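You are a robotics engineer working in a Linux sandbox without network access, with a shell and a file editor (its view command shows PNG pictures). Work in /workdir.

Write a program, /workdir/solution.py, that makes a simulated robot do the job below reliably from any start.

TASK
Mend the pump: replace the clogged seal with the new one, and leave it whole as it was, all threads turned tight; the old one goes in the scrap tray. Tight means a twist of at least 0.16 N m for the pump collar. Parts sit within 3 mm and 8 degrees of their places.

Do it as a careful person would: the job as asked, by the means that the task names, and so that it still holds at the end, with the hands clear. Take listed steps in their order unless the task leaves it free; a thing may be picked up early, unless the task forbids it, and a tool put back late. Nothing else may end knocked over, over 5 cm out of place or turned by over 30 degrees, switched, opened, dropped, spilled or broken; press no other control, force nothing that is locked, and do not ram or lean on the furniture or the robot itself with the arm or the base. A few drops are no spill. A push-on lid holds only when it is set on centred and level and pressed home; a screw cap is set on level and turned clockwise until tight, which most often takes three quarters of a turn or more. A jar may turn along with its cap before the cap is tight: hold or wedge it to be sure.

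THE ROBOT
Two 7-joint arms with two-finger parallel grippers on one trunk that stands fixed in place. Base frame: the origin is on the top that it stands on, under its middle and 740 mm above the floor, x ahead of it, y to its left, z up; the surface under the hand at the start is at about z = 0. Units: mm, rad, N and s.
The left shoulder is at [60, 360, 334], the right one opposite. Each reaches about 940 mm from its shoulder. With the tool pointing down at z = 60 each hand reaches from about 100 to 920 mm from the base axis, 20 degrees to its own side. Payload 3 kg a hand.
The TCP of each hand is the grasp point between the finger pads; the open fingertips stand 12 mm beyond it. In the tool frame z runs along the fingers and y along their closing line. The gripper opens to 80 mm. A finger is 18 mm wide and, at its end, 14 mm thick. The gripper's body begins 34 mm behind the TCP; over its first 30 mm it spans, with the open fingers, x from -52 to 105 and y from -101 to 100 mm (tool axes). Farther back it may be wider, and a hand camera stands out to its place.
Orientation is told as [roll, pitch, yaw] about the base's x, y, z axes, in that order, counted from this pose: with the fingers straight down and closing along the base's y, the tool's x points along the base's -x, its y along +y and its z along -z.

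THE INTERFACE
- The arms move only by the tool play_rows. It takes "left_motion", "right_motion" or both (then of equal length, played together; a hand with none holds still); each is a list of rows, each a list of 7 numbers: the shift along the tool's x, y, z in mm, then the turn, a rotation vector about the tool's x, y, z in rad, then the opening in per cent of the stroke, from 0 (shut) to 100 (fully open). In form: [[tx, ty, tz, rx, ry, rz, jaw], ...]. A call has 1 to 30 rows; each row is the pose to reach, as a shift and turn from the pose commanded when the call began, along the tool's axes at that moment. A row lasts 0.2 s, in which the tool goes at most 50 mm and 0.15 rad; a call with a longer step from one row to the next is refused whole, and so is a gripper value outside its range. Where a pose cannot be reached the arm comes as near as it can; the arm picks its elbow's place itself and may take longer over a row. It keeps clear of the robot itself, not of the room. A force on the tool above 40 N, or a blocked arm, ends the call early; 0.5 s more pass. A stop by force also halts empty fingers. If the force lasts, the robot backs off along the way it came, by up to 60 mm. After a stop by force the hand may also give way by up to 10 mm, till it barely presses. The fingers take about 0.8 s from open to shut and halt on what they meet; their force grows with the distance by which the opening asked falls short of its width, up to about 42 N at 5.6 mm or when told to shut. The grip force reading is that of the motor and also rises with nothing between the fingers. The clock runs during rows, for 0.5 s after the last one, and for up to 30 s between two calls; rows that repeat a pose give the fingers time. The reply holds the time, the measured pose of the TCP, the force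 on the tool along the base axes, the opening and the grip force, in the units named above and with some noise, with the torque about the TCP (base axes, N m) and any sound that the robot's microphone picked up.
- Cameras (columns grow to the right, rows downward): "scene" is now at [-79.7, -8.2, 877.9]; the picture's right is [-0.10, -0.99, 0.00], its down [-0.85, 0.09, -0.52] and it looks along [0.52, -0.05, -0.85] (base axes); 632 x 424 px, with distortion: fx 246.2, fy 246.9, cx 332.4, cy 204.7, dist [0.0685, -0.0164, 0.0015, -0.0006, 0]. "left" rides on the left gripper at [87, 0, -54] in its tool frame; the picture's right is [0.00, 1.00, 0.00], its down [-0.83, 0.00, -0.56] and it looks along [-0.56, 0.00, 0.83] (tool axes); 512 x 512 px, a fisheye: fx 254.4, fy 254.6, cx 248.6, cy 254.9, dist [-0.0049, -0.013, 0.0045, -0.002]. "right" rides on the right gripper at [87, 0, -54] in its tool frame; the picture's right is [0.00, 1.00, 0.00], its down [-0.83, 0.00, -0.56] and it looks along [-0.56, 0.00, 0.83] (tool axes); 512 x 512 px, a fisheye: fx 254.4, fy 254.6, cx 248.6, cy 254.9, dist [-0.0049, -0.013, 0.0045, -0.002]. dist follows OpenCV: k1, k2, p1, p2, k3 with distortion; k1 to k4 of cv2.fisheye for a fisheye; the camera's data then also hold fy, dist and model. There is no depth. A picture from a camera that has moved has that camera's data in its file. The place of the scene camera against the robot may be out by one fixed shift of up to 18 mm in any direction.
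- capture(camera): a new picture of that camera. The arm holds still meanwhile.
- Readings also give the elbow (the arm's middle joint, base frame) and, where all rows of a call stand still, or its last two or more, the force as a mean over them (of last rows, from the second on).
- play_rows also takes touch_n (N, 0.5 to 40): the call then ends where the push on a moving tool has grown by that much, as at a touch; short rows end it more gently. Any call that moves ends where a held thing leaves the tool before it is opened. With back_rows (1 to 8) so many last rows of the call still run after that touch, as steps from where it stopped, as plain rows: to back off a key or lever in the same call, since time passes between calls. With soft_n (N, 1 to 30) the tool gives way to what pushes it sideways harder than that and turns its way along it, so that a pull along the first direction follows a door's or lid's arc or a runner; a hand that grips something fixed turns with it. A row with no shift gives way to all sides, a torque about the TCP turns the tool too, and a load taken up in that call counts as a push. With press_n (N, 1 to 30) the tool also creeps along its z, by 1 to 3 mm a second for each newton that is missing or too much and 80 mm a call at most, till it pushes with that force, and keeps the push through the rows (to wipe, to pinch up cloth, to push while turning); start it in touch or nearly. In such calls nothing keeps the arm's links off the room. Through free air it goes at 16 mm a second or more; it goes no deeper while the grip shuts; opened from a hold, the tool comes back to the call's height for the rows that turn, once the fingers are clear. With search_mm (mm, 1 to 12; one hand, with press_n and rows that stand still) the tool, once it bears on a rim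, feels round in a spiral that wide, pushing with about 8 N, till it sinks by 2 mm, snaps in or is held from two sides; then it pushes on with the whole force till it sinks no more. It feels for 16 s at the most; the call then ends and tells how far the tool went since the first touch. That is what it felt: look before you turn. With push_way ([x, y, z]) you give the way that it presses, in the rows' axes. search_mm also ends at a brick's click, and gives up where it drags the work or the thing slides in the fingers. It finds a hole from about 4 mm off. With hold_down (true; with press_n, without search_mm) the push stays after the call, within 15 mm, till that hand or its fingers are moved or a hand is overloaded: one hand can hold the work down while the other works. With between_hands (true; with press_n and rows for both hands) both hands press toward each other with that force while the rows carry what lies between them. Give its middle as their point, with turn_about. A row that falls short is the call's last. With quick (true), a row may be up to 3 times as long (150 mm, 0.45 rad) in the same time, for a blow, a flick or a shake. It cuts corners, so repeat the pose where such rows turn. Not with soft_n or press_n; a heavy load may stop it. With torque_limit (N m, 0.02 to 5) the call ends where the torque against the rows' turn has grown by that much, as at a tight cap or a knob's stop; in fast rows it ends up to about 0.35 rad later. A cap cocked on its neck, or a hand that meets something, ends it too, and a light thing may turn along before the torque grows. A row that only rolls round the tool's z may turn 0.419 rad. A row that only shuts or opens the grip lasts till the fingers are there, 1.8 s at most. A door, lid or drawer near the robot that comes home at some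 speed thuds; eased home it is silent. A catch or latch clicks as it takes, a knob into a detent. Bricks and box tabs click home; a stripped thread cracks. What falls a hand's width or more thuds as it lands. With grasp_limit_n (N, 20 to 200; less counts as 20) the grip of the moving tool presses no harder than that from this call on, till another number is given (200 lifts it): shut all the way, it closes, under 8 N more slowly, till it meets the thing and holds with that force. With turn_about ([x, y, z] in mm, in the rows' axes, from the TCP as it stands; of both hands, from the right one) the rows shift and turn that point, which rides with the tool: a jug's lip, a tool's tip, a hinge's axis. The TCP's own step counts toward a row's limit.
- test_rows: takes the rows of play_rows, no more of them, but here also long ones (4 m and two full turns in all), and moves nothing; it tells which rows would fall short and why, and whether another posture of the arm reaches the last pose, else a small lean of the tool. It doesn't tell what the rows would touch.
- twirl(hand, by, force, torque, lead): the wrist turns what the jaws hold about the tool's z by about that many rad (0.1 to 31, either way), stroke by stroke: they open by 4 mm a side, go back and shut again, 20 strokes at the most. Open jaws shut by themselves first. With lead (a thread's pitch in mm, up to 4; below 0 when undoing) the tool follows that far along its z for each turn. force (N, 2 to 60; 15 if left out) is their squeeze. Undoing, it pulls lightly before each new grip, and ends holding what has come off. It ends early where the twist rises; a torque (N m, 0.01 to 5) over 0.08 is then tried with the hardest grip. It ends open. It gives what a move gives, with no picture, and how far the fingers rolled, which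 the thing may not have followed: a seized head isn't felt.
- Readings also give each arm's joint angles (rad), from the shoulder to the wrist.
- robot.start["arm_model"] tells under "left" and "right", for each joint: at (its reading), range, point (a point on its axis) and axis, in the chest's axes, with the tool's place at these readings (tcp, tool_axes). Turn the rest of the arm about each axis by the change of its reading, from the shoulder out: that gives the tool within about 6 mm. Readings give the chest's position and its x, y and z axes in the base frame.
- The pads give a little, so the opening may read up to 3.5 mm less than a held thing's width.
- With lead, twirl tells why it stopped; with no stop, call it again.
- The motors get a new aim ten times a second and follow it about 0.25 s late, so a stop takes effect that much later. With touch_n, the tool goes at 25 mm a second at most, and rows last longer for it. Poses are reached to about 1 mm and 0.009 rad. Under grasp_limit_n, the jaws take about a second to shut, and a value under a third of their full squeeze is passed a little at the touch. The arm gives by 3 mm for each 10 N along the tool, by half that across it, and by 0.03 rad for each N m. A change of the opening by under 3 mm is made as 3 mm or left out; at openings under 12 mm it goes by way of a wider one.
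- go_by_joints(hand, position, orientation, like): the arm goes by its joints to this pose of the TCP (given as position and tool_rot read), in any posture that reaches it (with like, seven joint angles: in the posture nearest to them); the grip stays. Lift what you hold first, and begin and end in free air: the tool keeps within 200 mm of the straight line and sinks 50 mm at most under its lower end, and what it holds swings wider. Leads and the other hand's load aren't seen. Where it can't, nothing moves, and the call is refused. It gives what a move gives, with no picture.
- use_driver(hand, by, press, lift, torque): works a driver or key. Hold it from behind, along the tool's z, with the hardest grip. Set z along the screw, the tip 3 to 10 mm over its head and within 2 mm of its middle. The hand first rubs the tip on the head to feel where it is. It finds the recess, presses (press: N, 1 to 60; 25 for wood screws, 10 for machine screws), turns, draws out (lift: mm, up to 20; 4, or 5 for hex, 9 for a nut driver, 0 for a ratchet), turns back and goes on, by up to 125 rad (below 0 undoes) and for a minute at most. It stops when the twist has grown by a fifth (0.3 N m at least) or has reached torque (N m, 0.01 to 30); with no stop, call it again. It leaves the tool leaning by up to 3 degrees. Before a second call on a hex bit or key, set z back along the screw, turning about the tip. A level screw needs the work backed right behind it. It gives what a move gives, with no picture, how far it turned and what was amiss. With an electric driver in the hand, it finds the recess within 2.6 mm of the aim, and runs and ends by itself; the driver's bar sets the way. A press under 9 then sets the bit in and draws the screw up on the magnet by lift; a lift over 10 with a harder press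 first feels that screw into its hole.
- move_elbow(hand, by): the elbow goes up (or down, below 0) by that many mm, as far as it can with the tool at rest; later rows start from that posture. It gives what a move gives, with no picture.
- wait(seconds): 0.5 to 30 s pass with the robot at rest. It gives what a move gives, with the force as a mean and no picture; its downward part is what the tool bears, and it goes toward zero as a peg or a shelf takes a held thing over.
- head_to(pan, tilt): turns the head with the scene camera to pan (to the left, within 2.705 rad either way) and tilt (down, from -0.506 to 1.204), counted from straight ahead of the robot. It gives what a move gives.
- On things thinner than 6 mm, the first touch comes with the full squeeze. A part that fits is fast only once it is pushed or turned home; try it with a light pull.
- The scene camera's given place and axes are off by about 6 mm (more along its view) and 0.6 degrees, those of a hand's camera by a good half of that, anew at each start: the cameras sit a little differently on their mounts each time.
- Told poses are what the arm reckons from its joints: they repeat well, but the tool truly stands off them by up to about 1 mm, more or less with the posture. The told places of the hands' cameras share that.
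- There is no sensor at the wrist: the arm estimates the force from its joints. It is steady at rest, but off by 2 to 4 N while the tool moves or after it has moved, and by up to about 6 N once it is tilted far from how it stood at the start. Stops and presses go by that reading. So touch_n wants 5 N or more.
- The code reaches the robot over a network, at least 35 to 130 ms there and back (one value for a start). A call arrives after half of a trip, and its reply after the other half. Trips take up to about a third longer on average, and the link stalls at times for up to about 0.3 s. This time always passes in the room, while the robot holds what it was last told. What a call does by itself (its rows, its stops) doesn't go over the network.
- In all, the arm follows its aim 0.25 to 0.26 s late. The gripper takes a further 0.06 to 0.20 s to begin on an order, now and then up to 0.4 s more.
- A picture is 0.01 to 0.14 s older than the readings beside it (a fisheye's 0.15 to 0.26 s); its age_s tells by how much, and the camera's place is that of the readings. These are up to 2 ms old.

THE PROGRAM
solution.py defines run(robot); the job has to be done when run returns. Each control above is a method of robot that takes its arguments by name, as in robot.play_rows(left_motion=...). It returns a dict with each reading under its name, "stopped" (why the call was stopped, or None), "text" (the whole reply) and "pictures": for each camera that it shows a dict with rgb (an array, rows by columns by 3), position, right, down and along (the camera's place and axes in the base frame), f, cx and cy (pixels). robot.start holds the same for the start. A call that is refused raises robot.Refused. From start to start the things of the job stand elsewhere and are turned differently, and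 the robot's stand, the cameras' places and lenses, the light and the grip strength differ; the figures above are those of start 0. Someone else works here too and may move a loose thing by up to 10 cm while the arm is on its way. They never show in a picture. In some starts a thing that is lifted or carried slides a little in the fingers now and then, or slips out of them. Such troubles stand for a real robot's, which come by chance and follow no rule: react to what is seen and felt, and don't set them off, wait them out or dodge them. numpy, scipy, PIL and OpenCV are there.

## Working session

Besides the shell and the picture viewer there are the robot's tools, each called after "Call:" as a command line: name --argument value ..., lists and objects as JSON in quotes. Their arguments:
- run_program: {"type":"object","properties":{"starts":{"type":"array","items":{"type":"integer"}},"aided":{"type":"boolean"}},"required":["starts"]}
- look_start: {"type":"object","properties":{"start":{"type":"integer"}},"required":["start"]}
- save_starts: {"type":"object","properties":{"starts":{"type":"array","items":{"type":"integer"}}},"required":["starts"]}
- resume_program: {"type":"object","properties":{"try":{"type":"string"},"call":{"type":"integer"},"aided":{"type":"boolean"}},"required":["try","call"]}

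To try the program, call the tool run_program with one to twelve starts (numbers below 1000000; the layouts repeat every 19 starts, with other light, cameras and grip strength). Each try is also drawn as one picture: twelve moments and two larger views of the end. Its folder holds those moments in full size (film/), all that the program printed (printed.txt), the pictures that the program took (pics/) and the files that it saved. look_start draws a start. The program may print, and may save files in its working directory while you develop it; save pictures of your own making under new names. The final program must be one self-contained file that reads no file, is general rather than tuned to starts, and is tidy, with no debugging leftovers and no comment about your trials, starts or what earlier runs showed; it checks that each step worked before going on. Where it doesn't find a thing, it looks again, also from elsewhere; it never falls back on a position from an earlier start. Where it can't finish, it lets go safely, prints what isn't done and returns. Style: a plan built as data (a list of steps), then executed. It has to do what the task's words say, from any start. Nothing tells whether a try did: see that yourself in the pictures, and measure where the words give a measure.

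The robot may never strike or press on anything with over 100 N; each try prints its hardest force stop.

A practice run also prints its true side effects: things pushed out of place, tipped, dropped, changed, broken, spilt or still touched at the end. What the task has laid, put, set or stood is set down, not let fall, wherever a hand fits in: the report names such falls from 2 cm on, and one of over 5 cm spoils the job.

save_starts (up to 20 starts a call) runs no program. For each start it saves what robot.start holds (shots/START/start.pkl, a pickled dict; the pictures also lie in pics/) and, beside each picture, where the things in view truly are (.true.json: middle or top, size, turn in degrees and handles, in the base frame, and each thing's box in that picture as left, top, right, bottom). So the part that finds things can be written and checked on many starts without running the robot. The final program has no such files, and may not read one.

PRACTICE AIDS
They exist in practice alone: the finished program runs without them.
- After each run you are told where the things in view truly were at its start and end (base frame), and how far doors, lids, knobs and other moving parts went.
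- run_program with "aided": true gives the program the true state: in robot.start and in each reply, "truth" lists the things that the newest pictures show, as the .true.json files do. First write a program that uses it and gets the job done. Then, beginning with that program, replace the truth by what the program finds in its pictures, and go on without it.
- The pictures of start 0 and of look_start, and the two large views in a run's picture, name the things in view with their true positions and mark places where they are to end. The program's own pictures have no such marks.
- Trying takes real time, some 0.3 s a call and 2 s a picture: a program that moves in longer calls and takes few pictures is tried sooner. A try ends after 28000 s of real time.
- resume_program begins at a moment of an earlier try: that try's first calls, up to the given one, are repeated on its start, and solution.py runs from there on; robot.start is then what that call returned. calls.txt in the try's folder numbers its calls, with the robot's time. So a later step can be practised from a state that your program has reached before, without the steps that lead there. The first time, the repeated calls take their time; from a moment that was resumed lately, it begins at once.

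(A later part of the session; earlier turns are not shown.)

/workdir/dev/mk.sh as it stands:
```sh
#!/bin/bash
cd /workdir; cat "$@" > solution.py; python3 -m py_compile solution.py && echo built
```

View /workdir/tmp/m1.png

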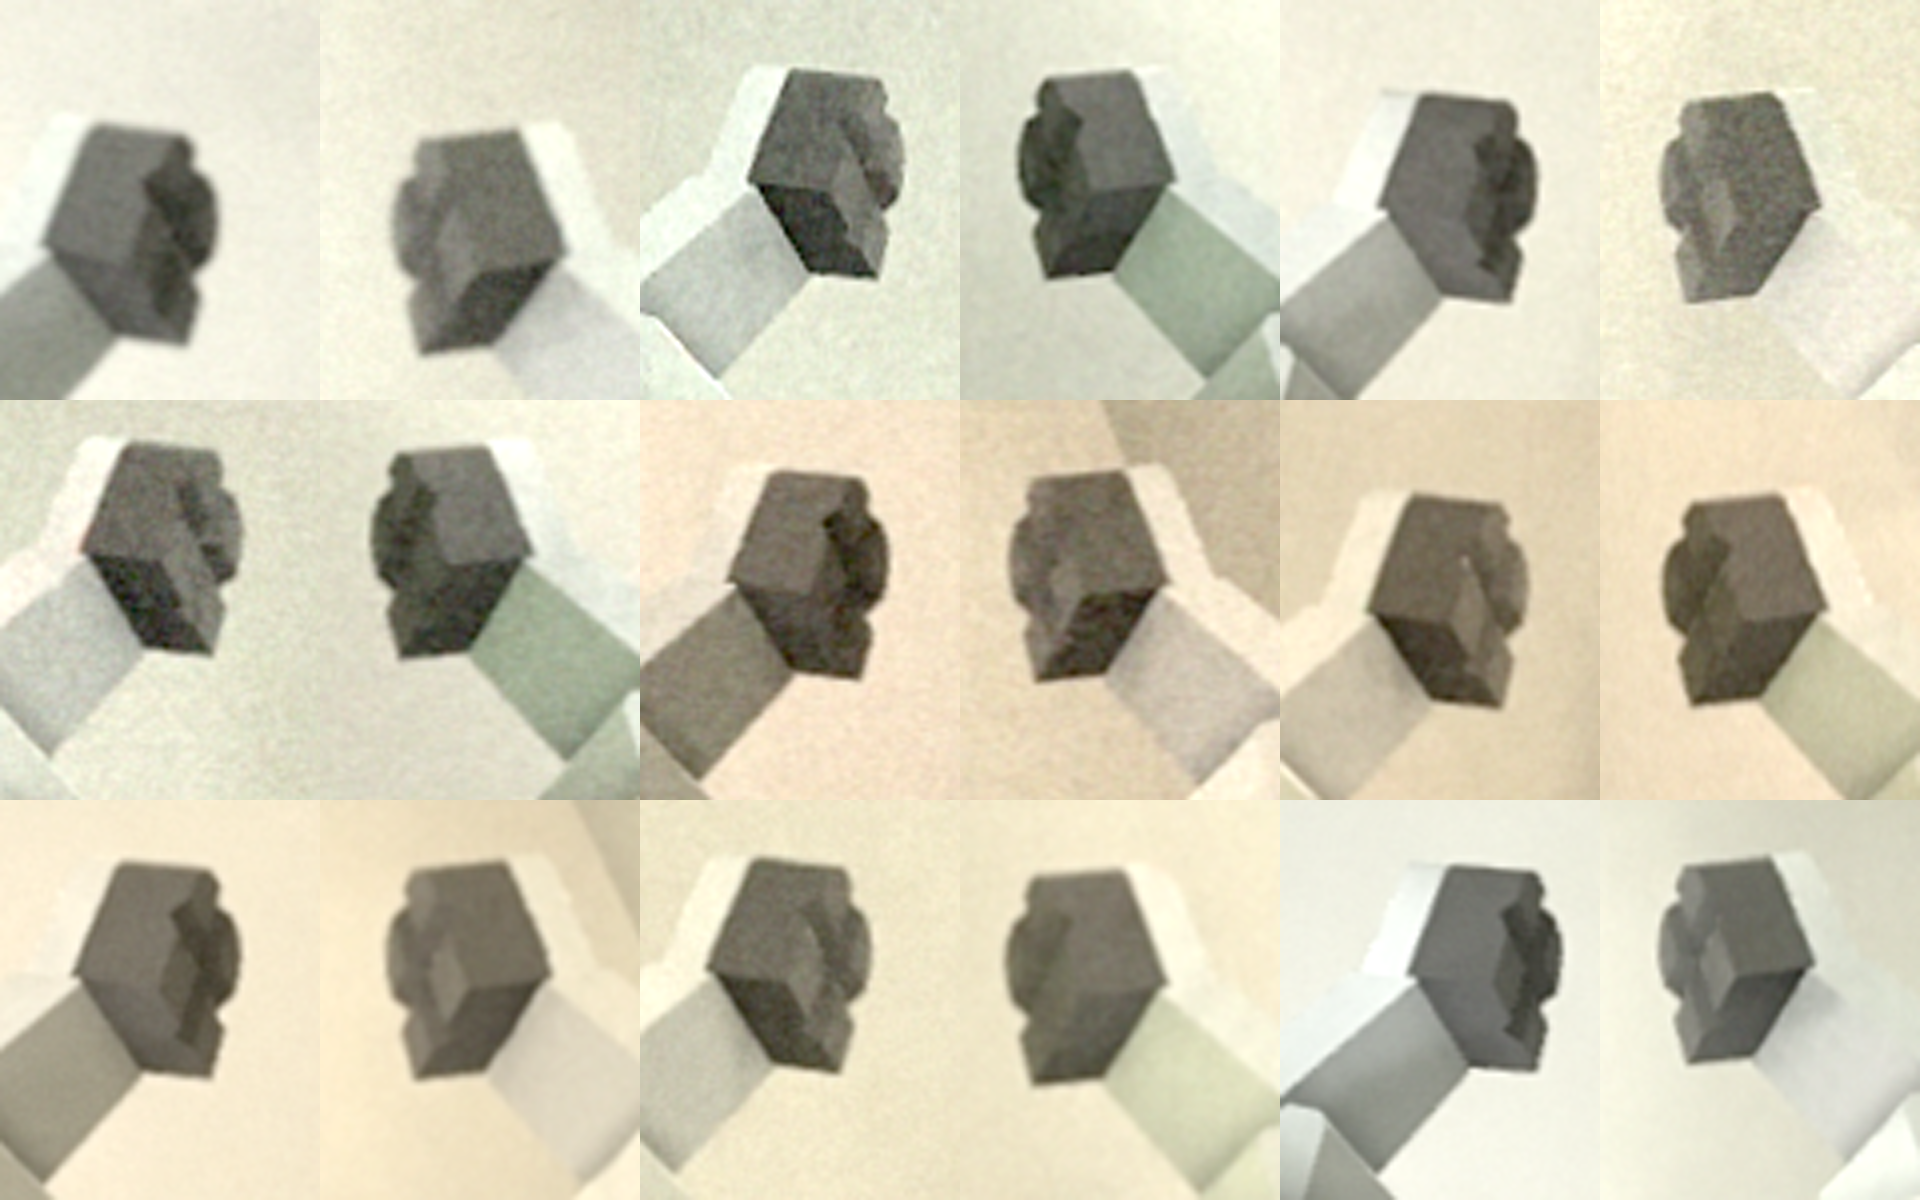

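```bash
cd /workdir; ls; ls src dev tmp | head -100; cat mk.sh; wc -l src/*; cat src/a_head.py src/b_arm.py src/c_room.py
```

```text
__pycache__
dev
mk.sh
pics
runs
shots
solution.py
src
start0
tmp
dev:
cam.py
e1.py
e10.py
e11.py
e12.py
e2.py
e3.py
e4.py
e5.py
e6.py
e7.py
e8.py
e9.py
k2.py
kin.py
lay.py
lib0.py
looks.py
mk.sh

src:
a_head.py
b_arm.py
c_room.py
d_plan.py
e_body.py
f1_view.py
f_aided.py
g_job.py

tmp:
hm.py
jump.py
k1.py
k2.py
leaf.npy
m1.png
m2.png
mont.py
o1.txt
o2.txt
off.py
ov.py
p1.py
p2.py
p3.py
probe.npz
r5.py
s1.py
s2.py
solution_aided_020.py
solution_aided_023.py
sub.py
t1.py
t10.py
t2.py
t3.py
t4.py
t5.py
t6.py
t7.py
t8.py
t9.py
v1.py
v2.py
v3.py
v4.py
viz.py
w1.py
z1.py
z2.py
#!/bin/bash
cd /workdir; cat src/a_head.py src/b_arm.py src/c_room.py src/d_plan.py src/e_body.py "$@" src/g_job.py > solution.py; python3 -m py_compile solution.py && wc -l solution.py
   80 src/a_head.py
  132 src/b_arm.py
  107 src/c_room.py
  332 src/d_plan.py
  119 src/e_body.py
  142 src/f1_view.py
   78 src/f_aided.py
  355 src/g_job.py
 1345 total
"""Mend the pump: take it apart, scrap the clogged seal, fit the new one and rebuild it.

Lengths are in mm, angles in rad and forces in N; places are in the robot's base frame.
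"""
import itertools
import math
from dataclasses import dataclass, field, replace

import cv2
import numpy as np
from scipy import ndimage, optimize
from scipy.spatial.transform import Rotation

HANDS = ("left", "right")
UP = np.array([0.0, 0.0, 1.0])
DEG = math.pi / 180


class Trouble(Exception):
    """A step did not work; the text says how."""


# ------------------------------------------------------------------ geometry

def unit(v):
    v = np.asarray(v, float)
    return v / np.linalg.norm(v, axis=-1, keepdims=True)


def wrap(angle):
    return (angle + math.pi) % math.tau - math.pi


def turned(vector):
    return Rotation.from_rotvec(vector).as_matrix()


def about_z(angle):
    return turned(np.multiply.outer(angle, UP))


def facing(yaw, pitch=0.0, roll=0.0):
    """Tool axes with the camera toward yaw; pitch lowers the camera, roll slants the closing line."""
    angles = np.stack(np.broadcast_arrays(pitch, roll, yaw), -1)
    return Rotation.from_euler("yxz", angles).as_matrix() * [1, -1, -1]


def combinations(*values):
    return np.array(list(itertools.product(*values)), float).T


def box_distance(points, middle, half, yaw=0.0, rounding=0.0):
    out = np.abs((points - middle) @ about_z(yaw)) - half + rounding
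    return np.linalg.norm(np.maximum(out, 0), axis=-1) + np.minimum(out.max(-1), 0) - rounding


def rod_distance(points, start, end, radius):
    way = np.subtract(end, start)
    share = np.clip((points - start) @ way / (way @ way), 0, 1)
    return np.linalg.norm(points - start - share[..., None] * way, axis=-1) - radius


def column_distance(points, place, radius, top):
    side = np.hypot(points[..., 0] - place[0], points[..., 1] - place[1]) - radius
    above = points[..., 2] - top
    return np.hypot(np.maximum(side, 0), np.maximum(above, 0)) + np.minimum(np.maximum(side, above), 0)


def gaps(balls, others):
    """Least gap between each set of balls (x, y, z, radius) and each of the other sets."""
    flat = others.reshape(-1, 4).astype(np.float32)
    least = []
    for chunk in np.array_split(balls.astype(np.float32), 1 + len(balls) * len(others) // 400):
        own = chunk.reshape(-1, 4)
        square = (own[:, :3] ** 2).sum(1)[:, None] + (flat[:, :3] ** 2).sum(1) - 2 * own[:, :3] @ flat[:, :3].T
        gap = np.sqrt(np.maximum(square, 0)) - own[:, 3:] - flat[:, 3]
        least.append(gap.reshape(len(chunk), balls.shape[1], len(others), others.shape[1]).min((1, 3)))
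    return np.concatenate(least)


# ------------------------------------------------------------------ the arms

GRIPPER = np.array(
    [(x, y, z, 20) for x in (-11, 11) for y in np.linspace(-83, 83, 7) for z in (-53, -86)]
    + [(-37, y, z, 16) for y in (-6, 6) for z in (-57, -70)]
    + [(48, 0, -76, 12), (68, 0, -72, 13), (88, 0, -62, 20), (97, 0, -67, 20)]
    + [(0, y, -137, 33) for y in (-62, 62)], float)
FINGER = np.array([(0, 7, 3, 9), (0, 11, -10, 11), (0, 16, -24, 12)], float)
JOINT_SPARE = np.array([0.15, 0.15, 0.15, 0.07, 0.15, 0.12, 0.15])


def gripper_balls(opening):
    """The gripper as balls in the tool's axes; the fingers come last."""
    finger = FINGER + [0, opening / 2, 0, 0]
    return np.vstack([GRIPPER, finger, finger * [1, -1, 1, 1]])


def posed(balls, position, axes):
    """Balls given in the tool's axes, for each of the tool's poses."""
    middles = balls[:, :3] @ axes.swapaxes(-1, -2) + position[:, None]
    return np.concatenate([middles, np.broadcast_to(balls[:, 3:], middles.shape[:2] + (1,))], -1)


class Arm:
    """Kinematics and outline of one arm; the methods take a batch of postures."""

    def __init__(self, model, chest):
        self.at, self.range = np.array(model["at"]), np.array(model["range"])
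        self.point, self.axis = np.array(model["point"]) + chest, unit(model["axis"])
        self.tcp = np.array(model["tcp"]) + chest
        self.axes = Rotation.from_matrix(np.array(model["tool_axes"]).T).as_matrix()
        self.crosses = [np.cross(np.eye(3), axis) for axis in self.axis]
        self.shoulder, upper, elbow, wrist = self.point[1:5]
        self.side = np.sign(self.shoulder[1])
        upper = unit(upper - self.shoulder)
        fore = self.axis[4] * np.sign(self.axis[4] @ (wrist - elbow))
        inward, tool = -self.side * self.axis[5], self.axes[:, 2]
        rods = [
            (1, self.shoulder, -230 * UP, -60 * UP, 62, 4),
            (2, self.shoulder, -72 * self.axis[1], 72 * self.axis[1], 60, 3),
            (2, self.shoulder, 70 * upper, 230 * upper, 60, 4),
            (3, elbow, -62 * self.axis[3], 62 * self.axis[3], 58, 3),
            (4, wrist, -330 * fore, -210 * fore, 58, 3),
            (5, wrist, 55 * inward - 170 * fore, 75 * inward - 110 * fore, 36, 2),
            (5, wrist, 85 * inward - 60 * fore, 85 * inward, 42, 2),
            (6, wrist, 45 * inward, 0 * inward, 52, 2),
            (6, self.tcp, -259 * tool, -259 * tool, 42, 1),
            (6, self.tcp, -217 * tool, -140 * tool, 48, 3)]
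        self.link = np.array([rod[0] for rod in rods for _ in range(rod[-1])])
        self.middle = np.vstack([at + np.linspace(a, b, n) for _, at, a, b, _, n in rods])
        self.radius = np.array([radius for *_, radius, n in rods for _ in range(n)], float)

    def frames(self, q):
        axes, origins = np.empty((len(q), 8, 3, 3)), np.zeros((len(q), 8, 3))
        axes[:, 0] = np.eye(3)
        for i, cross in enumerate(self.crosses):
            angle = (q[:, i] - self.at[i])[:, None, None]
            axes[:, i + 1] = axes[:, i] @ (np.eye(3) + np.sin(angle) * cross + (1 - np.cos(angle)) * (cross @ cross))
            origins[:, i + 1] = origins[:, i] + (axes[:, i] - axes[:, i + 1]) @ self.point[i]
        return axes, origins

    def tool(self, q):
        axes, origins = self.frames(q)
        return axes[:, 7] @ self.tcp + origins[:, 7], axes[:, 7] @ self.axes

    def balls(self, q, hand):
        """The outline of the arm, followed by the given balls that ride on its tool."""
        axes, origins = self.frames(q)
        middles = np.einsum("nkij,kj->nki", axes[:, self.link], self.middle) + origins[:, self.link]
        arm = np.concatenate([middles, np.broadcast_to(self.radius[:, None], middles.shape[:2] + (1,))], -1)
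        return np.concatenate([arm, posed(hand, axes[:, 7] @ self.tcp + origins[:, 7], axes[:, 7] @ self.axes)], 1)

    def spare(self, q):
        """How far the joints stay from the limits that are kept to."""
        return (np.minimum(q - self.range[:, 0], self.range[:, 1] - q) - JOINT_SPARE).min(-1)

    def solve(self, position, axes, q, rounds=8, keep=None):
        """Move the postures q to the poses by the least joint motion; tell which got there.

        With keep, the joints stay that much inside the limits that are kept to.
        """
        q, error = np.array(q, float), np.full(len(q), np.inf)
        position, axes = np.broadcast_to(position, (len(q), 3)), np.broadcast_to(axes, (len(q), 3, 3))
        inside = JOINT_SPARE + (-np.inf if keep is None else keep)
        low, high = self.range[:, 0] + inside, self.range[:, 1] - inside
        busy = np.arange(len(q))
        for _ in range(rounds):
            links, origins = self.frames(q[busy])
            tcp = links[:, 7] @ self.tcp + origins[:, 7]
            twist = Rotation.from_matrix(axes[busy] @ (links[:, 7] @ self.axes).swapaxes(1, 2)).as_rotvec()
            miss = np.hstack([(position[busy] - tcp) / 300, twist])
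            error[busy] = np.abs(miss).max(1)
            ways = np.einsum("nkij,kj->nki", links[:, :7], self.axis)
            points = np.einsum("nkij,kj->nki", links[:, :7], self.point) + origins[:, :7]
            jacobian = np.concatenate([np.cross(ways, tcp[:, None] - points) / 300, ways], 2)
            for _ in range(1 if keep is None else 2):
                square = jacobian.swapaxes(1, 2) @ jacobian + 3e-4 * np.eye(6)
                step = (jacobian @ np.linalg.solve(square, miss[..., None]))[..., 0]
                jacobian[((q[busy] <= low) & (step < 0)) | ((q[busy] >= high) & (step > 0))] = 0
            step *= 0.45 / np.maximum(np.abs(step).max(1, keepdims=True), 0.45)
            q[busy] = np.clip(q[busy] + step, low, high)
            busy = busy[error[busy] > 1e-3]
            if not len(busy):
                break
        return q, error < 2e-3

    def postures(self, position, axes, random):
        """One posture for each pose, sought from a random elbow and wrist."""
        n = len(axes)
        wrist = position - 207 * axes[:, :, 2] - self.shoulder
        heading = -self.side * np.arctan2(wrist[:, 1], wrist[:, 0])
        swing = random.normal(0, 0.6, n)
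        roll = np.where(random.random(n) < 0.6, random.normal(0, 0.6, n), random.uniform(-2.6, 2.6, n))
        q = np.column_stack([heading + swing, random.normal(0, 0.3, n), -swing, np.full(n, 2.6),
                             roll, 0.9 - 0.25 * np.abs(roll), np.zeros(n)])
        left = self.tool(q)[1].swapaxes(1, 2) @ axes
        spin = np.arctan2(left[:, 1, 0] - left[:, 0, 1], left[:, 0, 0] + left[:, 1, 1])
        centre = self.range[6].mean()
        q[:, 6] = centre + wrap(spin * (self.axis[6] @ self.axes[:, 2]) - centre + random.normal(0, 0.3, n))
        return self.solve(position, axes, q, rounds=30, keep=0.06)

    def follow(self, q, shift, spin=0.0, steps=4):
        """The postures along a straight shift and a turn about the vertical, and where they are sound."""
        position, axes = self.tool(q)
        path, sound = [q], [np.ones(len(q), bool)]
        for share in np.linspace(0, 1, steps + 1)[1:]:
            q, there = self.solve(position + share * shift, about_z(share * spin) @ axes, q)
            sound.append(sound[-1] & there & (self.spare(q) > 0) & (np.abs(q - path[-1]).max(1) < 0.8))
            path.append(q)
        return np.stack(path, 1), np.stack(sound, 1)


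# ------------------------------------------------------------------ the things

@dataclass(frozen=True)
class Part:
    """A round part of the pump; its heights count from its underside."""
    rings: tuple         # (radius, from, to) of each cylinder that it is made of
    grip: float          # height of the TCP in a grasp
    seat: float          # height of its underside over the table when it is in the pump
    squeeze: float
    spout: float = 0.0   # how far a spout stands out from the axis

    @property
    def radius(self):
        return max(ring[0] for ring in self.rings)

    @property
    def height(self):
        return self.rings[-1][2]

    @property
    def opening(self):
        return 2 * self.radius + 16


SEAL = Part(((8.5, 0, 6), (13, 6, 16)), grip=20.0, seat=101, squeeze=20)
PARTS = {
    "head": Part(((14, 0, 14), (17, 14, 22)), grip=18.5, seat=143, squeeze=200, spout=52),
    "spring": Part(((9, 0, 22),), grip=16.0, seat=120, squeeze=20),
    "collar": Part(((21.5, 0, 40),), grip=41.0, seat=80, squeeze=200),
    "old seal": SEAL,
    "new seal": SEAL,
}
JUG_HALF = np.array([55, 55, 36.0])
TRAY_HALF, TRAY_FLOOR = np.array([55, 45, 12.5]), 4.0
LEAFLET_WIDTH, LEAFLET_DEPTH, LEAFLET_HEIGHT, LEAFLET_LEAN = 420.0, 193.0, 265.0, 30 * DEG
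PLUNGER_TOP, PLUNGER_PLAY = 152.0, 28.0
CLEAR = PLUNGER_TOP + 22  # from this height on, fingers and parts may travel over the pump
PANEL_BEHIND = 450.0     # the bench's back panel stands this far beyond the jug, which is bolted down
THREAD_PITCH, THREAD_LENGTH = 3.0, 9.0


@dataclass
class Thing:
    place: np.ndarray    # the middle of its underside
    yaw: float = 0.0


@dataclass
class Room:
    """What stands where, and how much room that leaves."""
    things: dict = field(default_factory=dict)

    def without(self, name):
        return Room({key: thing for key, thing in self.things.items() if key != name})

    def distances(self, name, points):
        """Distance of the points from one thing, less the berth that it is given."""
        place, yaw = self.things[name].place, self.things[name].yaw
        if name == "jug":
            body = box_distance(points, place + JUG_HALF * UP, JUG_HALF, yaw, 10)
            frame = box_distance(points, place, (64, 64, 18), yaw)
            tabs = box_distance(points, place, (14, 84, 6), yaw)
            return np.min([body, frame, tabs, column_distance(points, place, 30, 78)], 0) - 4
        if name == "plunger":
            return np.minimum(column_distance(points, place, 22, 120), column_distance(points, place, 5, PLUNGER_TOP))
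        if name == "tray":
            return box_distance(points, place + TRAY_HALF * UP, TRAY_HALF, yaw) - 6
        if name == "leaflet":
            x, y, z = np.moveaxis((points - place) @ about_z(yaw), -1, 0)
            face = z * math.sin(LEAFLET_LEAN) - (x + LEAFLET_DEPTH / 2) * math.cos(LEAFLET_LEAN)
            out = np.stack([face, np.abs(y) - LEAFLET_WIDTH / 2, z - LEAFLET_HEIGHT, x - LEAFLET_DEPTH / 2], -1)
            out = np.concatenate([out[..., :1], np.linalg.norm(np.maximum(out[..., 1:], 0), axis=-1, keepdims=True)], -1)
            beyond = np.maximum(-LEAFLET_DEPTH / 2 - x, 0)
            return np.max([out[..., 0], np.hypot(out[..., 1], beyond)], 0) - 16
        if name == "panel":
            return place[0] - points[..., 0] - 15
        if name == "unseen":
            return points[..., 2] - place[2]
        part = PARTS[name]
        top = place + part.height * UP
        distance = column_distance(points, place, part.radius, top[2])
        if part.spout:
            tip = top + about_z(yaw) @ [part.spout - 5, 0, -5]
            distance = np.minimum(distance, rod_distance(points, top - 5 * UP, tip, 7))
        return distance - 4

    @staticmethod
    def robot_distance(points):
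        """Distance from the camera post and the feet of the arms."""
        side = np.abs(points * [0, 1, 0]) + points * [1, 0, 1]
        return np.min([box_distance(side, (0, 0, 92), (70, 28, 13)), box_distance(side, (0, 0, 40), (42, 37, 48)),
                       column_distance(side, (0, 0), 51, 40), rod_distance(side, (-8, 0, 100), (-160, 0, 820), 21),
                       rod_distance(side, (-160, 0, 850), (-110, 0, 860), 80),
                       box_distance(side, (20, 360, 0), (115, 95, 22), rounding=15),
                       column_distance(side, (60, 360), 96, 147),
                       box_distance(side, (20, 360, 0), (110, 78, 110), rounding=45)], 0) - 10

    def slack(self, balls, touch=(), loose=0):
        """Room to spare between each set of balls and each thing; the last `loose` balls may meet those in touch."""
        points, radii = balls[..., :3], balls[..., 3]
        spare = {name: self.distances(name, points) for name in self.things}
        spare.update(table=points[..., 2] - 2, robot=self.robot_distance(points))
        for name in set(touch) & set(spare):
            spare[name][:, balls.shape[1] - loose:] = np.inf
        return np.column_stack([(distance - radii).min(1) for distance in spare.values()])
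```

```bash
cd /workdir; cat src/d_plan.py src/e_body.py
```

```text
# ------------------------------------------------------------------ planning of poses and ways

YAWS = np.arange(0, 360, 5) * DEG
SPOUT_YAWS = YAWS[np.abs(np.cos(YAWS)) > 0.75]    # those that keep the fingers off a spout at yaw 0
PITCHES = np.array([0, -15, 15, -30, -42, -51]) * DEG
REST = np.array([0.64, -0.87, -0.79, 2.43, -0.58, 1.43, 0.16])    # either arm, out of the way with its tool down
CEILING = 560.0          # the hands stay under this
HOVER = 45.0             # how far over a grasp or a set-down the hand stops to look
PUMP = ("plunger", "head", "spring", "collar", "old seal", "new seal")


@dataclass
class Station:
    """A pose for one hand, with the postures from there out into free air."""
    hand: str
    point: np.ndarray
    axes: np.ndarray
    path: np.ndarray
    cost: float
    sweep: float = 0.0   # how far the hand can turn anticlockwise there


@dataclass
class Hold:
    """A part in a hand: where its underside is and how it is turned, in the tool's axes."""
    name: str
    hand: str
    place: np.ndarray
    axes: np.ndarray

    def balls(self):
        part = PARTS[self.name]
        balls = [(0, 0, part.height / 2, math.hypot(part.radius, part.height / 2))]
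        if part.spout:
            balls += [(part.spout - back, 0, part.grip, 9) for back in (20, 6)]
        return posed(np.array(balls, float), self.place[None], self.axes[None])[0]


def other(hand):
    return HANDS[hand == "left"]


def motion(a, b):
    """The cost of going from one posture to another; rolling the forearm swings the hand about most."""
    change = a - b
    return np.abs(change) @ [1, 5, 1, 5, 10, 5, 1.5] + 3 * abs(change[0] + change[2])


class Planner:
    """Finds poses and ways that keep the arms off the things and off each other."""

    def __init__(self, start, room):
        self.room, self.random = room, np.random.default_rng(0)
        self.arms = {hand: Arm(start["arm_model"][hand], np.array(start["chest position"])) for hand in HANDS}
        self.refused = {hand: np.empty((0, 3, 3)) for hand in HANDS}

    def slack(self, hand, q, balls, touch=(), beside=REST):
        """Room to spare toward each thing in each posture, with the other arm at rest or in the posture beside."""
        arm = self.arms[hand]
        outline = arm.balls(q, balls)
        neighbour = self.arms[other(hand)].balls(beside[None], gripper_balls(50))
        column, moving = outline[:1, :4], outline[:, np.sum(arm.link <= 2):]
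        wrist = outline[:, np.sum(arm.link <= 4):]
        barrel = outline[:, 4:7]
        own = np.linalg.norm(wrist[:, :, None, :3] - barrel[:, None, :, :3], axis=-1) - wrist[:, :, None, 3] - barrel[:, None, :, 3]
        point, axes = arm.tool(q)
        shunned = np.abs(self.marks(hand, q)[:, None] - self.refused[hand]).max((2, 3)).min(1, initial=100)
        return np.column_stack([self.room.slack(moving, touch, len(balls) - len(GRIPPER)), gaps(outline, neighbour) - 12,
                                gaps(wrist, column) - 10, own.min((1, 2)) - 10, shunned - 25,
                                CEILING - point[:, 2], -100 * (axes[:, 2, 2] + 0.1)])

    def marks(self, hand, q):
        """Three points on the tool that tell its pose in each posture."""
        return posed(np.array([(0, 0, 0, 0), (0, 80, -60, 0), (80, 0, -60, 0)], float), *self.arms[hand].tool(q))[..., :3]

    def shun(self, hand, posture):
        """Keep away from a pose that the robot would not take."""
        self.refused[hand] = np.vstack([self.refused[hand], self.marks(hand, posture[None])])

    def stations(self, hand, points, axes, costs, balls, touch, ways_out, tries=400):
        """The sound ones among the poses, cheapest first.

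        Each of ways_out is a rise and a retreat along the tool, made one after the other.
        """
        arm, points = self.arms[hand], np.broadcast_to(points, (len(axes), 3))
        costs = np.broadcast_to(costs, len(axes))
        chosen = np.flatnonzero(self.room.slack(posed(balls, points, axes), touch, len(balls) - len(GRIPPER)).min(1) > 0)
        if not len(chosen):
            return []
        chosen = np.resize(self.random.permutation(chosen), tries)
        q, sound = arm.postures(points[chosen], axes[chosen], self.random)
        path = q[:, None]
        for rise, retreat in ways_out:
            chosen, path = chosen[sound], path[sound]
            if not len(chosen):
                return []
            more, sound = arm.follow(path[:, -1], rise * UP - retreat * axes[chosen, :, 2], steps=2)
            path, sound = np.concatenate([path, more[:, 1:]], 1), sound[:, -1]
        chosen, path = chosen[sound], path[sound]
        if not len(chosen):
            return []
        distinct = np.unique(np.column_stack([chosen, np.round(path[:, 0, :5] / 0.4)]), axis=0, return_index=True)[1]
        chosen, path = chosen[distinct], path[distinct]
        slack = self.slack(hand, path.reshape(-1, 7), balls, touch).reshape(len(path), -1).min(1)
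        cost = costs[chosen] + np.maximum(15 - slack, 0) + self.strain(hand, path)
        return [Station(hand, points[chosen[i]], axes[chosen[i]], path[i], cost[i]) for i in np.argsort(cost) if slack[i] > 0]

    def strain(self, hand, path):
        """The cost of postures near the joints' limits, with a low elbow or with a rolled forearm."""
        arm, q = self.arms[hand], path[:, 0]
        axes, origins = arm.frames(q)
        elbow = axes[:, 3] @ arm.point[3] + origins[:, 3]
        return (60 * np.maximum(0.12 - arm.spare(path).min(1), 0) + np.maximum(630 - elbow[:, 2], 0) / 15
                + np.maximum(-60 - elbow[:, 0], 0) / 8 + 2 * np.abs(q[:, 4]) + 1.5 * np.abs(q[:, 2]))

    def grasps(self, hand, name, pitch, roll=0.0):
        """Stations at which the hand can take an upright part."""
        part, thing = PARTS[name], self.room.things[name]
        yaws = SPOUT_YAWS if part.spout else YAWS
        point = thing.place + grip_height(part, pitch, roll) * UP
        touch = PUMP if thing.place[2] > 50 else (name, "table", "tray")[:2 + (thing.place[2] > 2)]
        rise = max(HOVER, CLEAR - thing.place[2]) if thing.place[2] > 50 else HOVER
        return self.stations(hand, point, facing(thing.yaw + yaws, pitch, roll), tilt_cost(pitch, roll),
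                             gripper_balls(part.opening), touch, [(rise, 0)])

    def set_down(self, hold, goal, posture, limit=np.inf):
        """The cheapest station for putting a held part at its goal that can be reached from the posture, or None."""
        name, part, jug = hold.name, PARTS[hold.name], self.room.things["jug"]
        places, touch, rise, costs = jug.place[None] + part.seat * UP, PUMP + ("jug",), CLEAR - part.seat, np.zeros(1)
        if goal == "tray":
            places, touch, rise = self.room.things["tray"].place[None] + TRAY_FLOOR * UP, ("tray", "table"), HOVER
        elif goal == "table":
            (places, costs), touch, rise = self.free_places(name), ("table",), HOVER
        yaws = [self.room.things["plunger"].yaw] if goal == "pump" and part.spout else YAWS[::1 + (goal == "table")]
        index, yaws = combinations(range(len(places)), yaws)
        index, axes = index.astype(int), about_z(yaws) @ hold.axes.T
        balls = np.vstack([gripper_balls(part.opening), hold.balls()])
        room, self.room = self.room, self.room.without(name)
        try:
            ends = self.stations(hold.hand, places[index] - axes @ hold.place, axes, costs[index], balls, touch,
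                                 [(max(rise, HOVER), 0)], tries=int(np.clip(12 * len(index), 150, 900)))
            ends = [replace(end, cost=end.cost + motion(end.path[-1], posture)) for end in ends]
            return self.reachable([end for end in ends if end.cost < limit], posture, balls)
        finally:
            self.room = room

    def reachable(self, stations, posture, balls, beside=REST, tries=3):
        """The cheapest of the stations to which there is a way from the posture, or None."""
        tried = []
        for station in sorted(stations, key=lambda station: station.cost):
            if len(tried) < tries and all(motion(station.path[-1], failed) > 8 for failed in tried):
                if self.route(station.hand, posture, station.path[-1], balls, beside):
                    return station
                tried.append(station.path[-1])
        return None

    def free_places(self, name):
        """Places on the table with room for a part, and what each costs."""
        part, jug = PARTS[name], self.room.things["jug"]
        x, y = combinations(np.arange(90, 460, 15), np.arange(-390, 391, 15))
        places = np.column_stack([x, y, np.zeros(len(x))])
        room = self.room.without(name)
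        spare = np.min([room.distances(thing, places + 10 * UP) for thing in room.things]
                       + [room.robot_distance(places + 10 * UP)], 0) - max(part.radius, part.spout - 15)
        costs = (np.linalg.norm(places - jug.place, axis=1) / 15 + np.maximum(60 - spare, 0) / 3
                 + np.maximum(110 - room.distances("leaflet", places), 0) / 15)
        best = [i for i in np.argsort(costs) if spare[i] > 28][:250]
        return places[best], costs[best]

    def transfer(self, name, goal, postures):
        """The best grasp from which a part can be brought to its goal, or None."""
        part, thing = PARTS[name], self.room.things[name]
        leans = [(pitch, 0.0) for pitch in PITCHES]
        if goal == "table":
            leans += [(pitch, roll * DEG) for roll in (10, -10, 16, -16) for pitch in PITCHES[:4]]
        best, least, empty = None, np.inf, gripper_balls(part.opening)
        for pitch, roll in leans[:1] if name == "collar" and goal == "pump" else leans:
            if least < tilt_cost(pitch, roll) + 20:
                continue
            for hand in HANDS:
                grasps = self.grasps(hand, name, pitch, roll)
                for grasp in grasps:
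                    grasp.cost += 0.3 * motion(grasp.path[-1], postures[hand])
                grasps.sort(key=lambda station: station.cost)
                for grasp in grasps[:4 if part.spout else 1]:
                    hold = Hold(name, hand, grasp.axes.T @ (thing.place - grasp.point), grasp.axes.T @ about_z(thing.yaw))
                    end = self.set_down(hold, goal, grasp.path[-1], least - grasp.cost)
                    if end and self.route(hand, postures[hand], grasp.path[-1], empty):
                        best, least = grasp, grasp.cost + end.cost
        return best

    def strokes(self, hand):
        """The station on the collar from which the hand can turn it farthest, or None."""
        arm, part = self.arms[hand], PARTS["collar"]
        point = self.room.things["jug"].place + (part.seat + part.grip) * UP
        balls, rise, step = gripper_balls(part.opening), CLEAR - part.seat, 0.25
        found = self.stations(hand, point, facing(YAWS), 0, balls, PUMP, [(rise, 0)], tries=250)
        if not found:
            return None
        sound = True
        for end in (0, -1):
            path, fine = arm.follow(np.array([station.path[end] for station in found]), np.zeros(3), 16 * step, 16)
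            roomy = self.slack(hand, path.reshape(-1, 7), balls, PUMP).min(1).reshape(len(path), -1) > 0
            sound = sound & fine & roomy & (arm.spare(path) > 0.03)
        sweeps = (np.cumprod(sound, 1).sum(1) - 1) * step
        best = np.argmin([station.cost + 60 / max(sweep, 0.01) for station, sweep in zip(found, sweeps)])
        return replace(found[best], sweep=sweeps[best], cost=found[best].cost + 60 / max(sweeps[best], 0.01))

    def pulls(self):
        """Two stations, or None: one hand pulls the head off while the other holds the jug down."""
        things, part = self.room.things, PARTS["head"]
        head, jug, pairs = things["head"], things["jug"], []
        x, y, yaw, pitch, roll = combinations(*[(-38, -19, 0, 19, 38)] * 2, YAWS[::4], np.array([-58, -45, -30, 30, 45]) * DEG,
                                              np.array([-45, -25, 0, 25, 45]) * DEG)
        press = facing(yaw, pitch, roll)
        tips = jug.place + np.column_stack([x, y, np.full(len(x), 83)]) @ about_z(jug.yaw).T - 3 * press[:, :, 2]
        lean = 15 * (1 + press[:, 2, 2])
        for hand in HANDS:
            yaws, pitches = combinations(SPOUT_YAWS, PITCHES)
            pullers = self.stations(hand, head.place + part.grip * UP, facing(head.yaw + yaws, pitches), tilt_cost(pitches, 0) / 2,
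                                    gripper_balls(part.opening), PUMP, [(PLUNGER_PLAY, 0), (30, 0)], tries=1500)
            things["head"] = Thing(head.place + PLUNGER_PLAY * UP, head.yaw)
            holders = self.stations(other(hand), tips, press, lean, gripper_balls(0), ("jug",), [(14, 0), (20, 40)], tries=4000)
            things["head"] = head
            if not pullers or not holders:
                continue
            pullers, holders = pullers[::1 + len(pullers) // 90], holders[::1 + len(holders) // 300]
            upper, lower = (np.array([station.path for station in stations]) for stations in (pullers, holders))
            gap = np.min([gaps(self.arms[hand].balls(upper[:, i], gripper_balls(opening)),
                               self.arms[other(hand)].balls(lower[:, k], gripper_balls(0)))
                          for i, k, opening in ((0, 4, part.opening), (4, 4, part.opening), (2, 0, 34), (2, 2, 34), (4, 0, 34))], 0)
            cost = np.add.outer([s.cost for s in pullers], [s.cost for s in holders]) + np.maximum(35 - gap, 0)
            pairs += [(cost[i, k], pullers[i], holders[k]) for i, k in np.argwhere(gap > 12)]
        tried = []
        for _, puller, holder in sorted(pairs, key=lambda pair: pair[0]):
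            if len(tried) < 8 and all(motion(holder.path[-1], failed) > 8 for failed in tried):
                if (self.route(holder.hand, REST, holder.path[-1], gripper_balls(0))
                        and self.route(puller.hand, REST, puller.path[-1], gripper_balls(part.opening), holder.path[-1])):
                    return puller, holder
                tried.append(holder.path[-1])
        return None

    def route(self, hand, start, goal, balls, beside=REST, effort=120):
        """Postures that lead from start to goal through free air, as low as may be; None if there are none."""
        arm = self.arms[hand]
        floor = np.minimum(self.slack(hand, np.array([start, goal]), balls, beside=beside).min(0), 12) - 1

        def advance(a, b):
            """How far each line from a posture of a to one of b is free, as a share of it."""
            steps, done = 1 + (np.abs(b - a).max(1) / 0.04).astype(int), np.zeros(len(a), int)
            busy = np.arange(len(a))
            while len(busy):
                ahead = max(60 // len(busy), 3)
                shares = np.minimum((done[busy, None] + np.arange(1, ahead + 1)) / steps[busy, None], 1)
                lines = a[busy, None] + shares[..., None] * (b - a)[busy, None]
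                free = (self.slack(hand, lines.reshape(-1, 7), balls, beside=beside) > floor).all(1).reshape(shares.shape)
                done[busy] += np.cumprod(free, 1).sum(1)
                busy = busy[free.all(1) & (done[busy] < steps[busy])]
            return np.minimum(done / steps, 1)

        def clear(a, b):
            return advance(a[None], b[None])[0] == 1

        def rise(q):
            path, sound = arm.follow(q[None], 320 * UP, steps=8)
            path = path[0, sound[0]]
            return path[:1 + np.cumprod(advance(path[:-1], path[1:]) == 1).sum()] if len(path) > 1 else path

        if clear(start, goal):
            return [goal]
        outs, ins = rise(start), rise(goal)
        for i, k in sorted(itertools.product(range(0, len(outs)), range(0, len(ins))), key=sum)[1:30]:
            if clear(outs[i], ins[k]):
                way = [*outs[:i + 1], *ins[k::-1]]
                break
        else:
            way = self.explore(arm, outs, ins, advance, effort)
        if way is None and effort and min(motion(start, REST), motion(goal, REST)) > 5:
            back = self.route(hand, start, REST, balls, beside)
            forth = back and self.route(hand, REST, goal, balls, beside)
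            way = forth and [start, *back, *forth]
        if way is None:
            return None
        short = [way.pop(0)]
        while way:
            reach = next(n for n in range(len(way) - 1, -1, -1) if n == 0 or clear(short[-1], way[n]))
            short.append(way[reach])
            way = way[reach + 1:]
        return short[1:]

    def explore(self, arm, outs, ins, advance, effort):
        """Grow a tree of free postures from each of two chains until they meet; return the way through."""
        trees = [[chain, np.arange(len(chain)) - 1] for chain in (outs, ins)]
        low = np.maximum(np.minimum(outs[0], ins[0]) - 0.9, arm.range[:, 0] + JOINT_SPARE)
        high = np.minimum(np.maximum(outs[0], ins[0]) + 0.9, arm.range[:, 1] - JOINT_SPARE)

        def grow(tree, aims, stride):
            nearest = np.linalg.norm(aims[:, None] - tree[0], axis=2).argmin(1)
            way = aims - tree[0][nearest]
            way *= stride / np.maximum(np.abs(way).max(1, keepdims=True), stride)
            share = advance(tree[0][nearest], tree[0][nearest] + way)
            fresh = tree[0][nearest] + share[:, None] * way
            tree[:] = np.vstack([tree[0], fresh]), np.r_[tree[1], nearest]
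            return fresh

        def branch(tree, index):
            return [] if index < 0 else branch(tree, tree[1][index]) + [tree[0][index]]

        for turn in range(effort):
            own, far = trees[turn % 2], trees[1 - turn % 2]
            seeds = own[0][self.random.integers(len(own[0]), size=12)]
            points, axes = arm.tool(seeds)
            nearby = arm.solve(points + self.random.normal(30 * UP, 50, (12, 3)), turned(self.random.normal(0, 0.3, (12, 3))) @ axes,
                               seeds + self.random.normal(0, 0.15, (12, 7)), rounds=4, keep=0)[0]
            fresh = grow(own, np.vstack([nearby, self.random.uniform(low, high, (12, 7))]), 0.7)
            met = np.flatnonzero(np.abs(grow(far, fresh, 1.5) - fresh).max(1) < 1e-6)
            if len(met):
                first, second = (branch(tree, len(tree[0]) - len(fresh) + met[0]) for tree in trees)
                return first + second[-2::-1]
        return None


def grip_height(part, pitch, roll):
    """Height of the TCP over a part's underside that keeps the leaning fingertips off the table."""
    tips = 12 * math.cos(pitch) * math.cos(roll) + 9 * abs(math.sin(pitch)) + (part.radius + 19) * abs(math.sin(roll))
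    return max(part.grip, tips + 1.5)


def tilt_cost(pitch, roll):
    return (0.6 * np.abs(pitch) + 5 * np.abs(roll)) / DEG


# ------------------------------------------------------------------ moving the robot

class Body:
    """Moves the arms and keeps the latest readings."""

    def __init__(self, robot, planner):
        self.robot, self.planner, self.now = robot, planner, dict(robot.start)
        self.opening = {hand: min(self.now[hand + "_gripper_width"], 80.0) for hand in HANDS}
        self.load = {hand: np.empty((0, 4)) for hand in HANDS}
        self.aim = {hand: self.pose(hand)[1] for hand in HANDS}
        self.heard = ""

    def call(self, control, **arguments):
        reply = getattr(self.robot, control)(**arguments)
        self.now.update(reply)
        self.heard += " ".join(line for line in reply["text"].splitlines() if line.startswith("heard"))
        return reply

    def pose(self, hand):
        axes = Rotation.from_euler("xyz", self.now[hand + "_tool_rot"]).as_matrix() * [-1, 1, -1]
        return np.array(self.now[hand + "_position"], float), axes

    def joints(self, hand):
        return np.array(self.now[hand + "_joint angles"], float)

    def width(self, hand):
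        return self.now[hand + "_gripper_width"]

    def lift_force(self, hand):
        return self.now[hand + "_wrist_force"][2]

    def play(self, hand, shifts, spins=0.0, **options):
        """Play rows of shifts (base axes) and turns about the vertical; tell whether they ran to their end."""
        axes = self.pose(hand)[1]
        if Rotation.from_matrix(axes.T @ self.aim[hand]).magnitude() < 0.02:
            axes = self.aim[hand]
        spins = np.broadcast_to(spins, len(shifts))
        rows = np.column_stack([np.array(shifts) @ axes, np.outer(spins, axes[2]), np.full(len(spins), self.opening[hand] / 0.8)])
        stopped = self.call("play_rows", **{hand + "_motion": rows.tolist()}, **options)["stopped"]
        self.aim[hand] = axes if stopped else about_z(spins[-1]) @ axes
        return not stopped

    def slide(self, hand, shift, pace=12.0, stay=0, **options):
        """Shift the hand by pace mm a row and hold it there for stay more rows."""
        rows = int(np.clip(math.ceil(np.linalg.norm(shift) / pace), 1, 30 - stay))
        return self.play(hand, np.outer(np.minimum(np.arange(1, rows + stay + 1) / rows, 1), shift), **options)

    def jaws(self, hand, opening, **options):
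        if opening != self.opening[hand] or options:
            self.opening[hand] = opening
            self.play(hand, [np.zeros(3)], **options)

    def lower(self, hand, height, overrun=0.0):
        """Go straight down to a height of the TCP, or by overrun below it; return the height at which it ends.

        A touch ends the move. One that comes early is tried again, as the force reading may mislead.
        """
        for _ in range(4):
            top = self.pose(hand)[0][2]
            brisk = np.arange(5, top - height - 5, 5)[:20]
            done = brisk[-1] if len(brisk) else 0
            drops = np.r_[brisk, np.linspace(done, top - height + overrun, 9)[1:]]
            free = self.play(hand, np.outer(-drops, UP), touch_n=7)
            reached = self.pose(hand)[0][2]
            if free or reached < height + 1.5 or reached > top - 1:
                break
        return reached

    def hop(self, hand, posture, pose=None, splits=2):
        """Go to a posture, if need be in shorter hops; tell whether the robot would do it."""
        point, axes = pose or (value[0] for value in self.planner.arms[hand].tool(posture[None]))
        angles = Rotation.from_matrix(axes * [-1, 1, -1]).as_euler("xyz")
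        try:
            stopped = self.call("go_by_joints", hand=hand, position=point.tolist(), orientation=angles.tolist(),
                                like=posture.tolist())["stopped"]
        except self.robot.Refused as e:
            print("   REFUSED", hand, splits, self.joints(hand).tolist(), posture.round(3).tolist(), self.pose(hand)[0], point.round(), e)
            if splits:
                return self.hop(hand, (self.joints(hand) + posture) / 2, None, splits - 1) and self.hop(hand, posture, pose, splits - 1)
            self.planner.shun(hand, posture)
            return False
        self.aim[hand] = axes
        if stopped:
            raise Trouble(f"the {hand} arm was stopped on its way: {stopped}")
        return True

    def travel(self, hand, posture, pose=None):
        """Take the hand through free air to a posture, and there to the exact pose if one is given."""
        arm = self.planner.arms[hand]
        balls = np.vstack([gripper_balls(max(self.width(hand), self.opening[hand])), self.load[hand]])
        for _ in range(3):
            start, hops = self.joints(hand), []
            route = self.planner.route(hand, start, posture, balls, self.joints(other(hand))) or []
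            for a, b in zip([start] + route, route):
                length = np.linalg.norm(np.diff(arm.tool(np.linspace(a, b, 9))[0], axis=0), axis=1).sum()
                count = 1 + int(max(np.abs((b - a) * [1, 1, 1, 1, 1, 1, 0.4]).max() / 0.8, length / 220))
                hops += list(np.linspace(a, b, count + 1)[1:])
            if hops and all(self.hop(hand, hop) for hop in hops[:-1]) and self.hop(hand, posture, pose):
                return
        raise Trouble(f"there is no free way for the {hand} arm")

    def approach(self, station, point=None, axes=None):
        """Go to the outer end of a station, or to a pose close to that."""
        arm = self.planner.arms[station.hand]
        low, high = arm.tool(station.path[[0, -1]])[0]
        point = station.point + high - low if point is None else point
        axes = station.axes if axes is None else axes
        self.travel(station.hand, arm.solve(point, axes, station.path[-1:])[0][0], (point, axes))

    def rest(self, hand):
        if np.abs(self.joints(hand) - REST).max() > 0.2:
            self.travel(hand, REST)

    def picture(self, camera, hand=None):
        """A picture that is taken once everything has come to rest."""
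        self.call("wait", seconds=0.5)
        return self.call("capture", camera=camera)["pictures"][camera]
```

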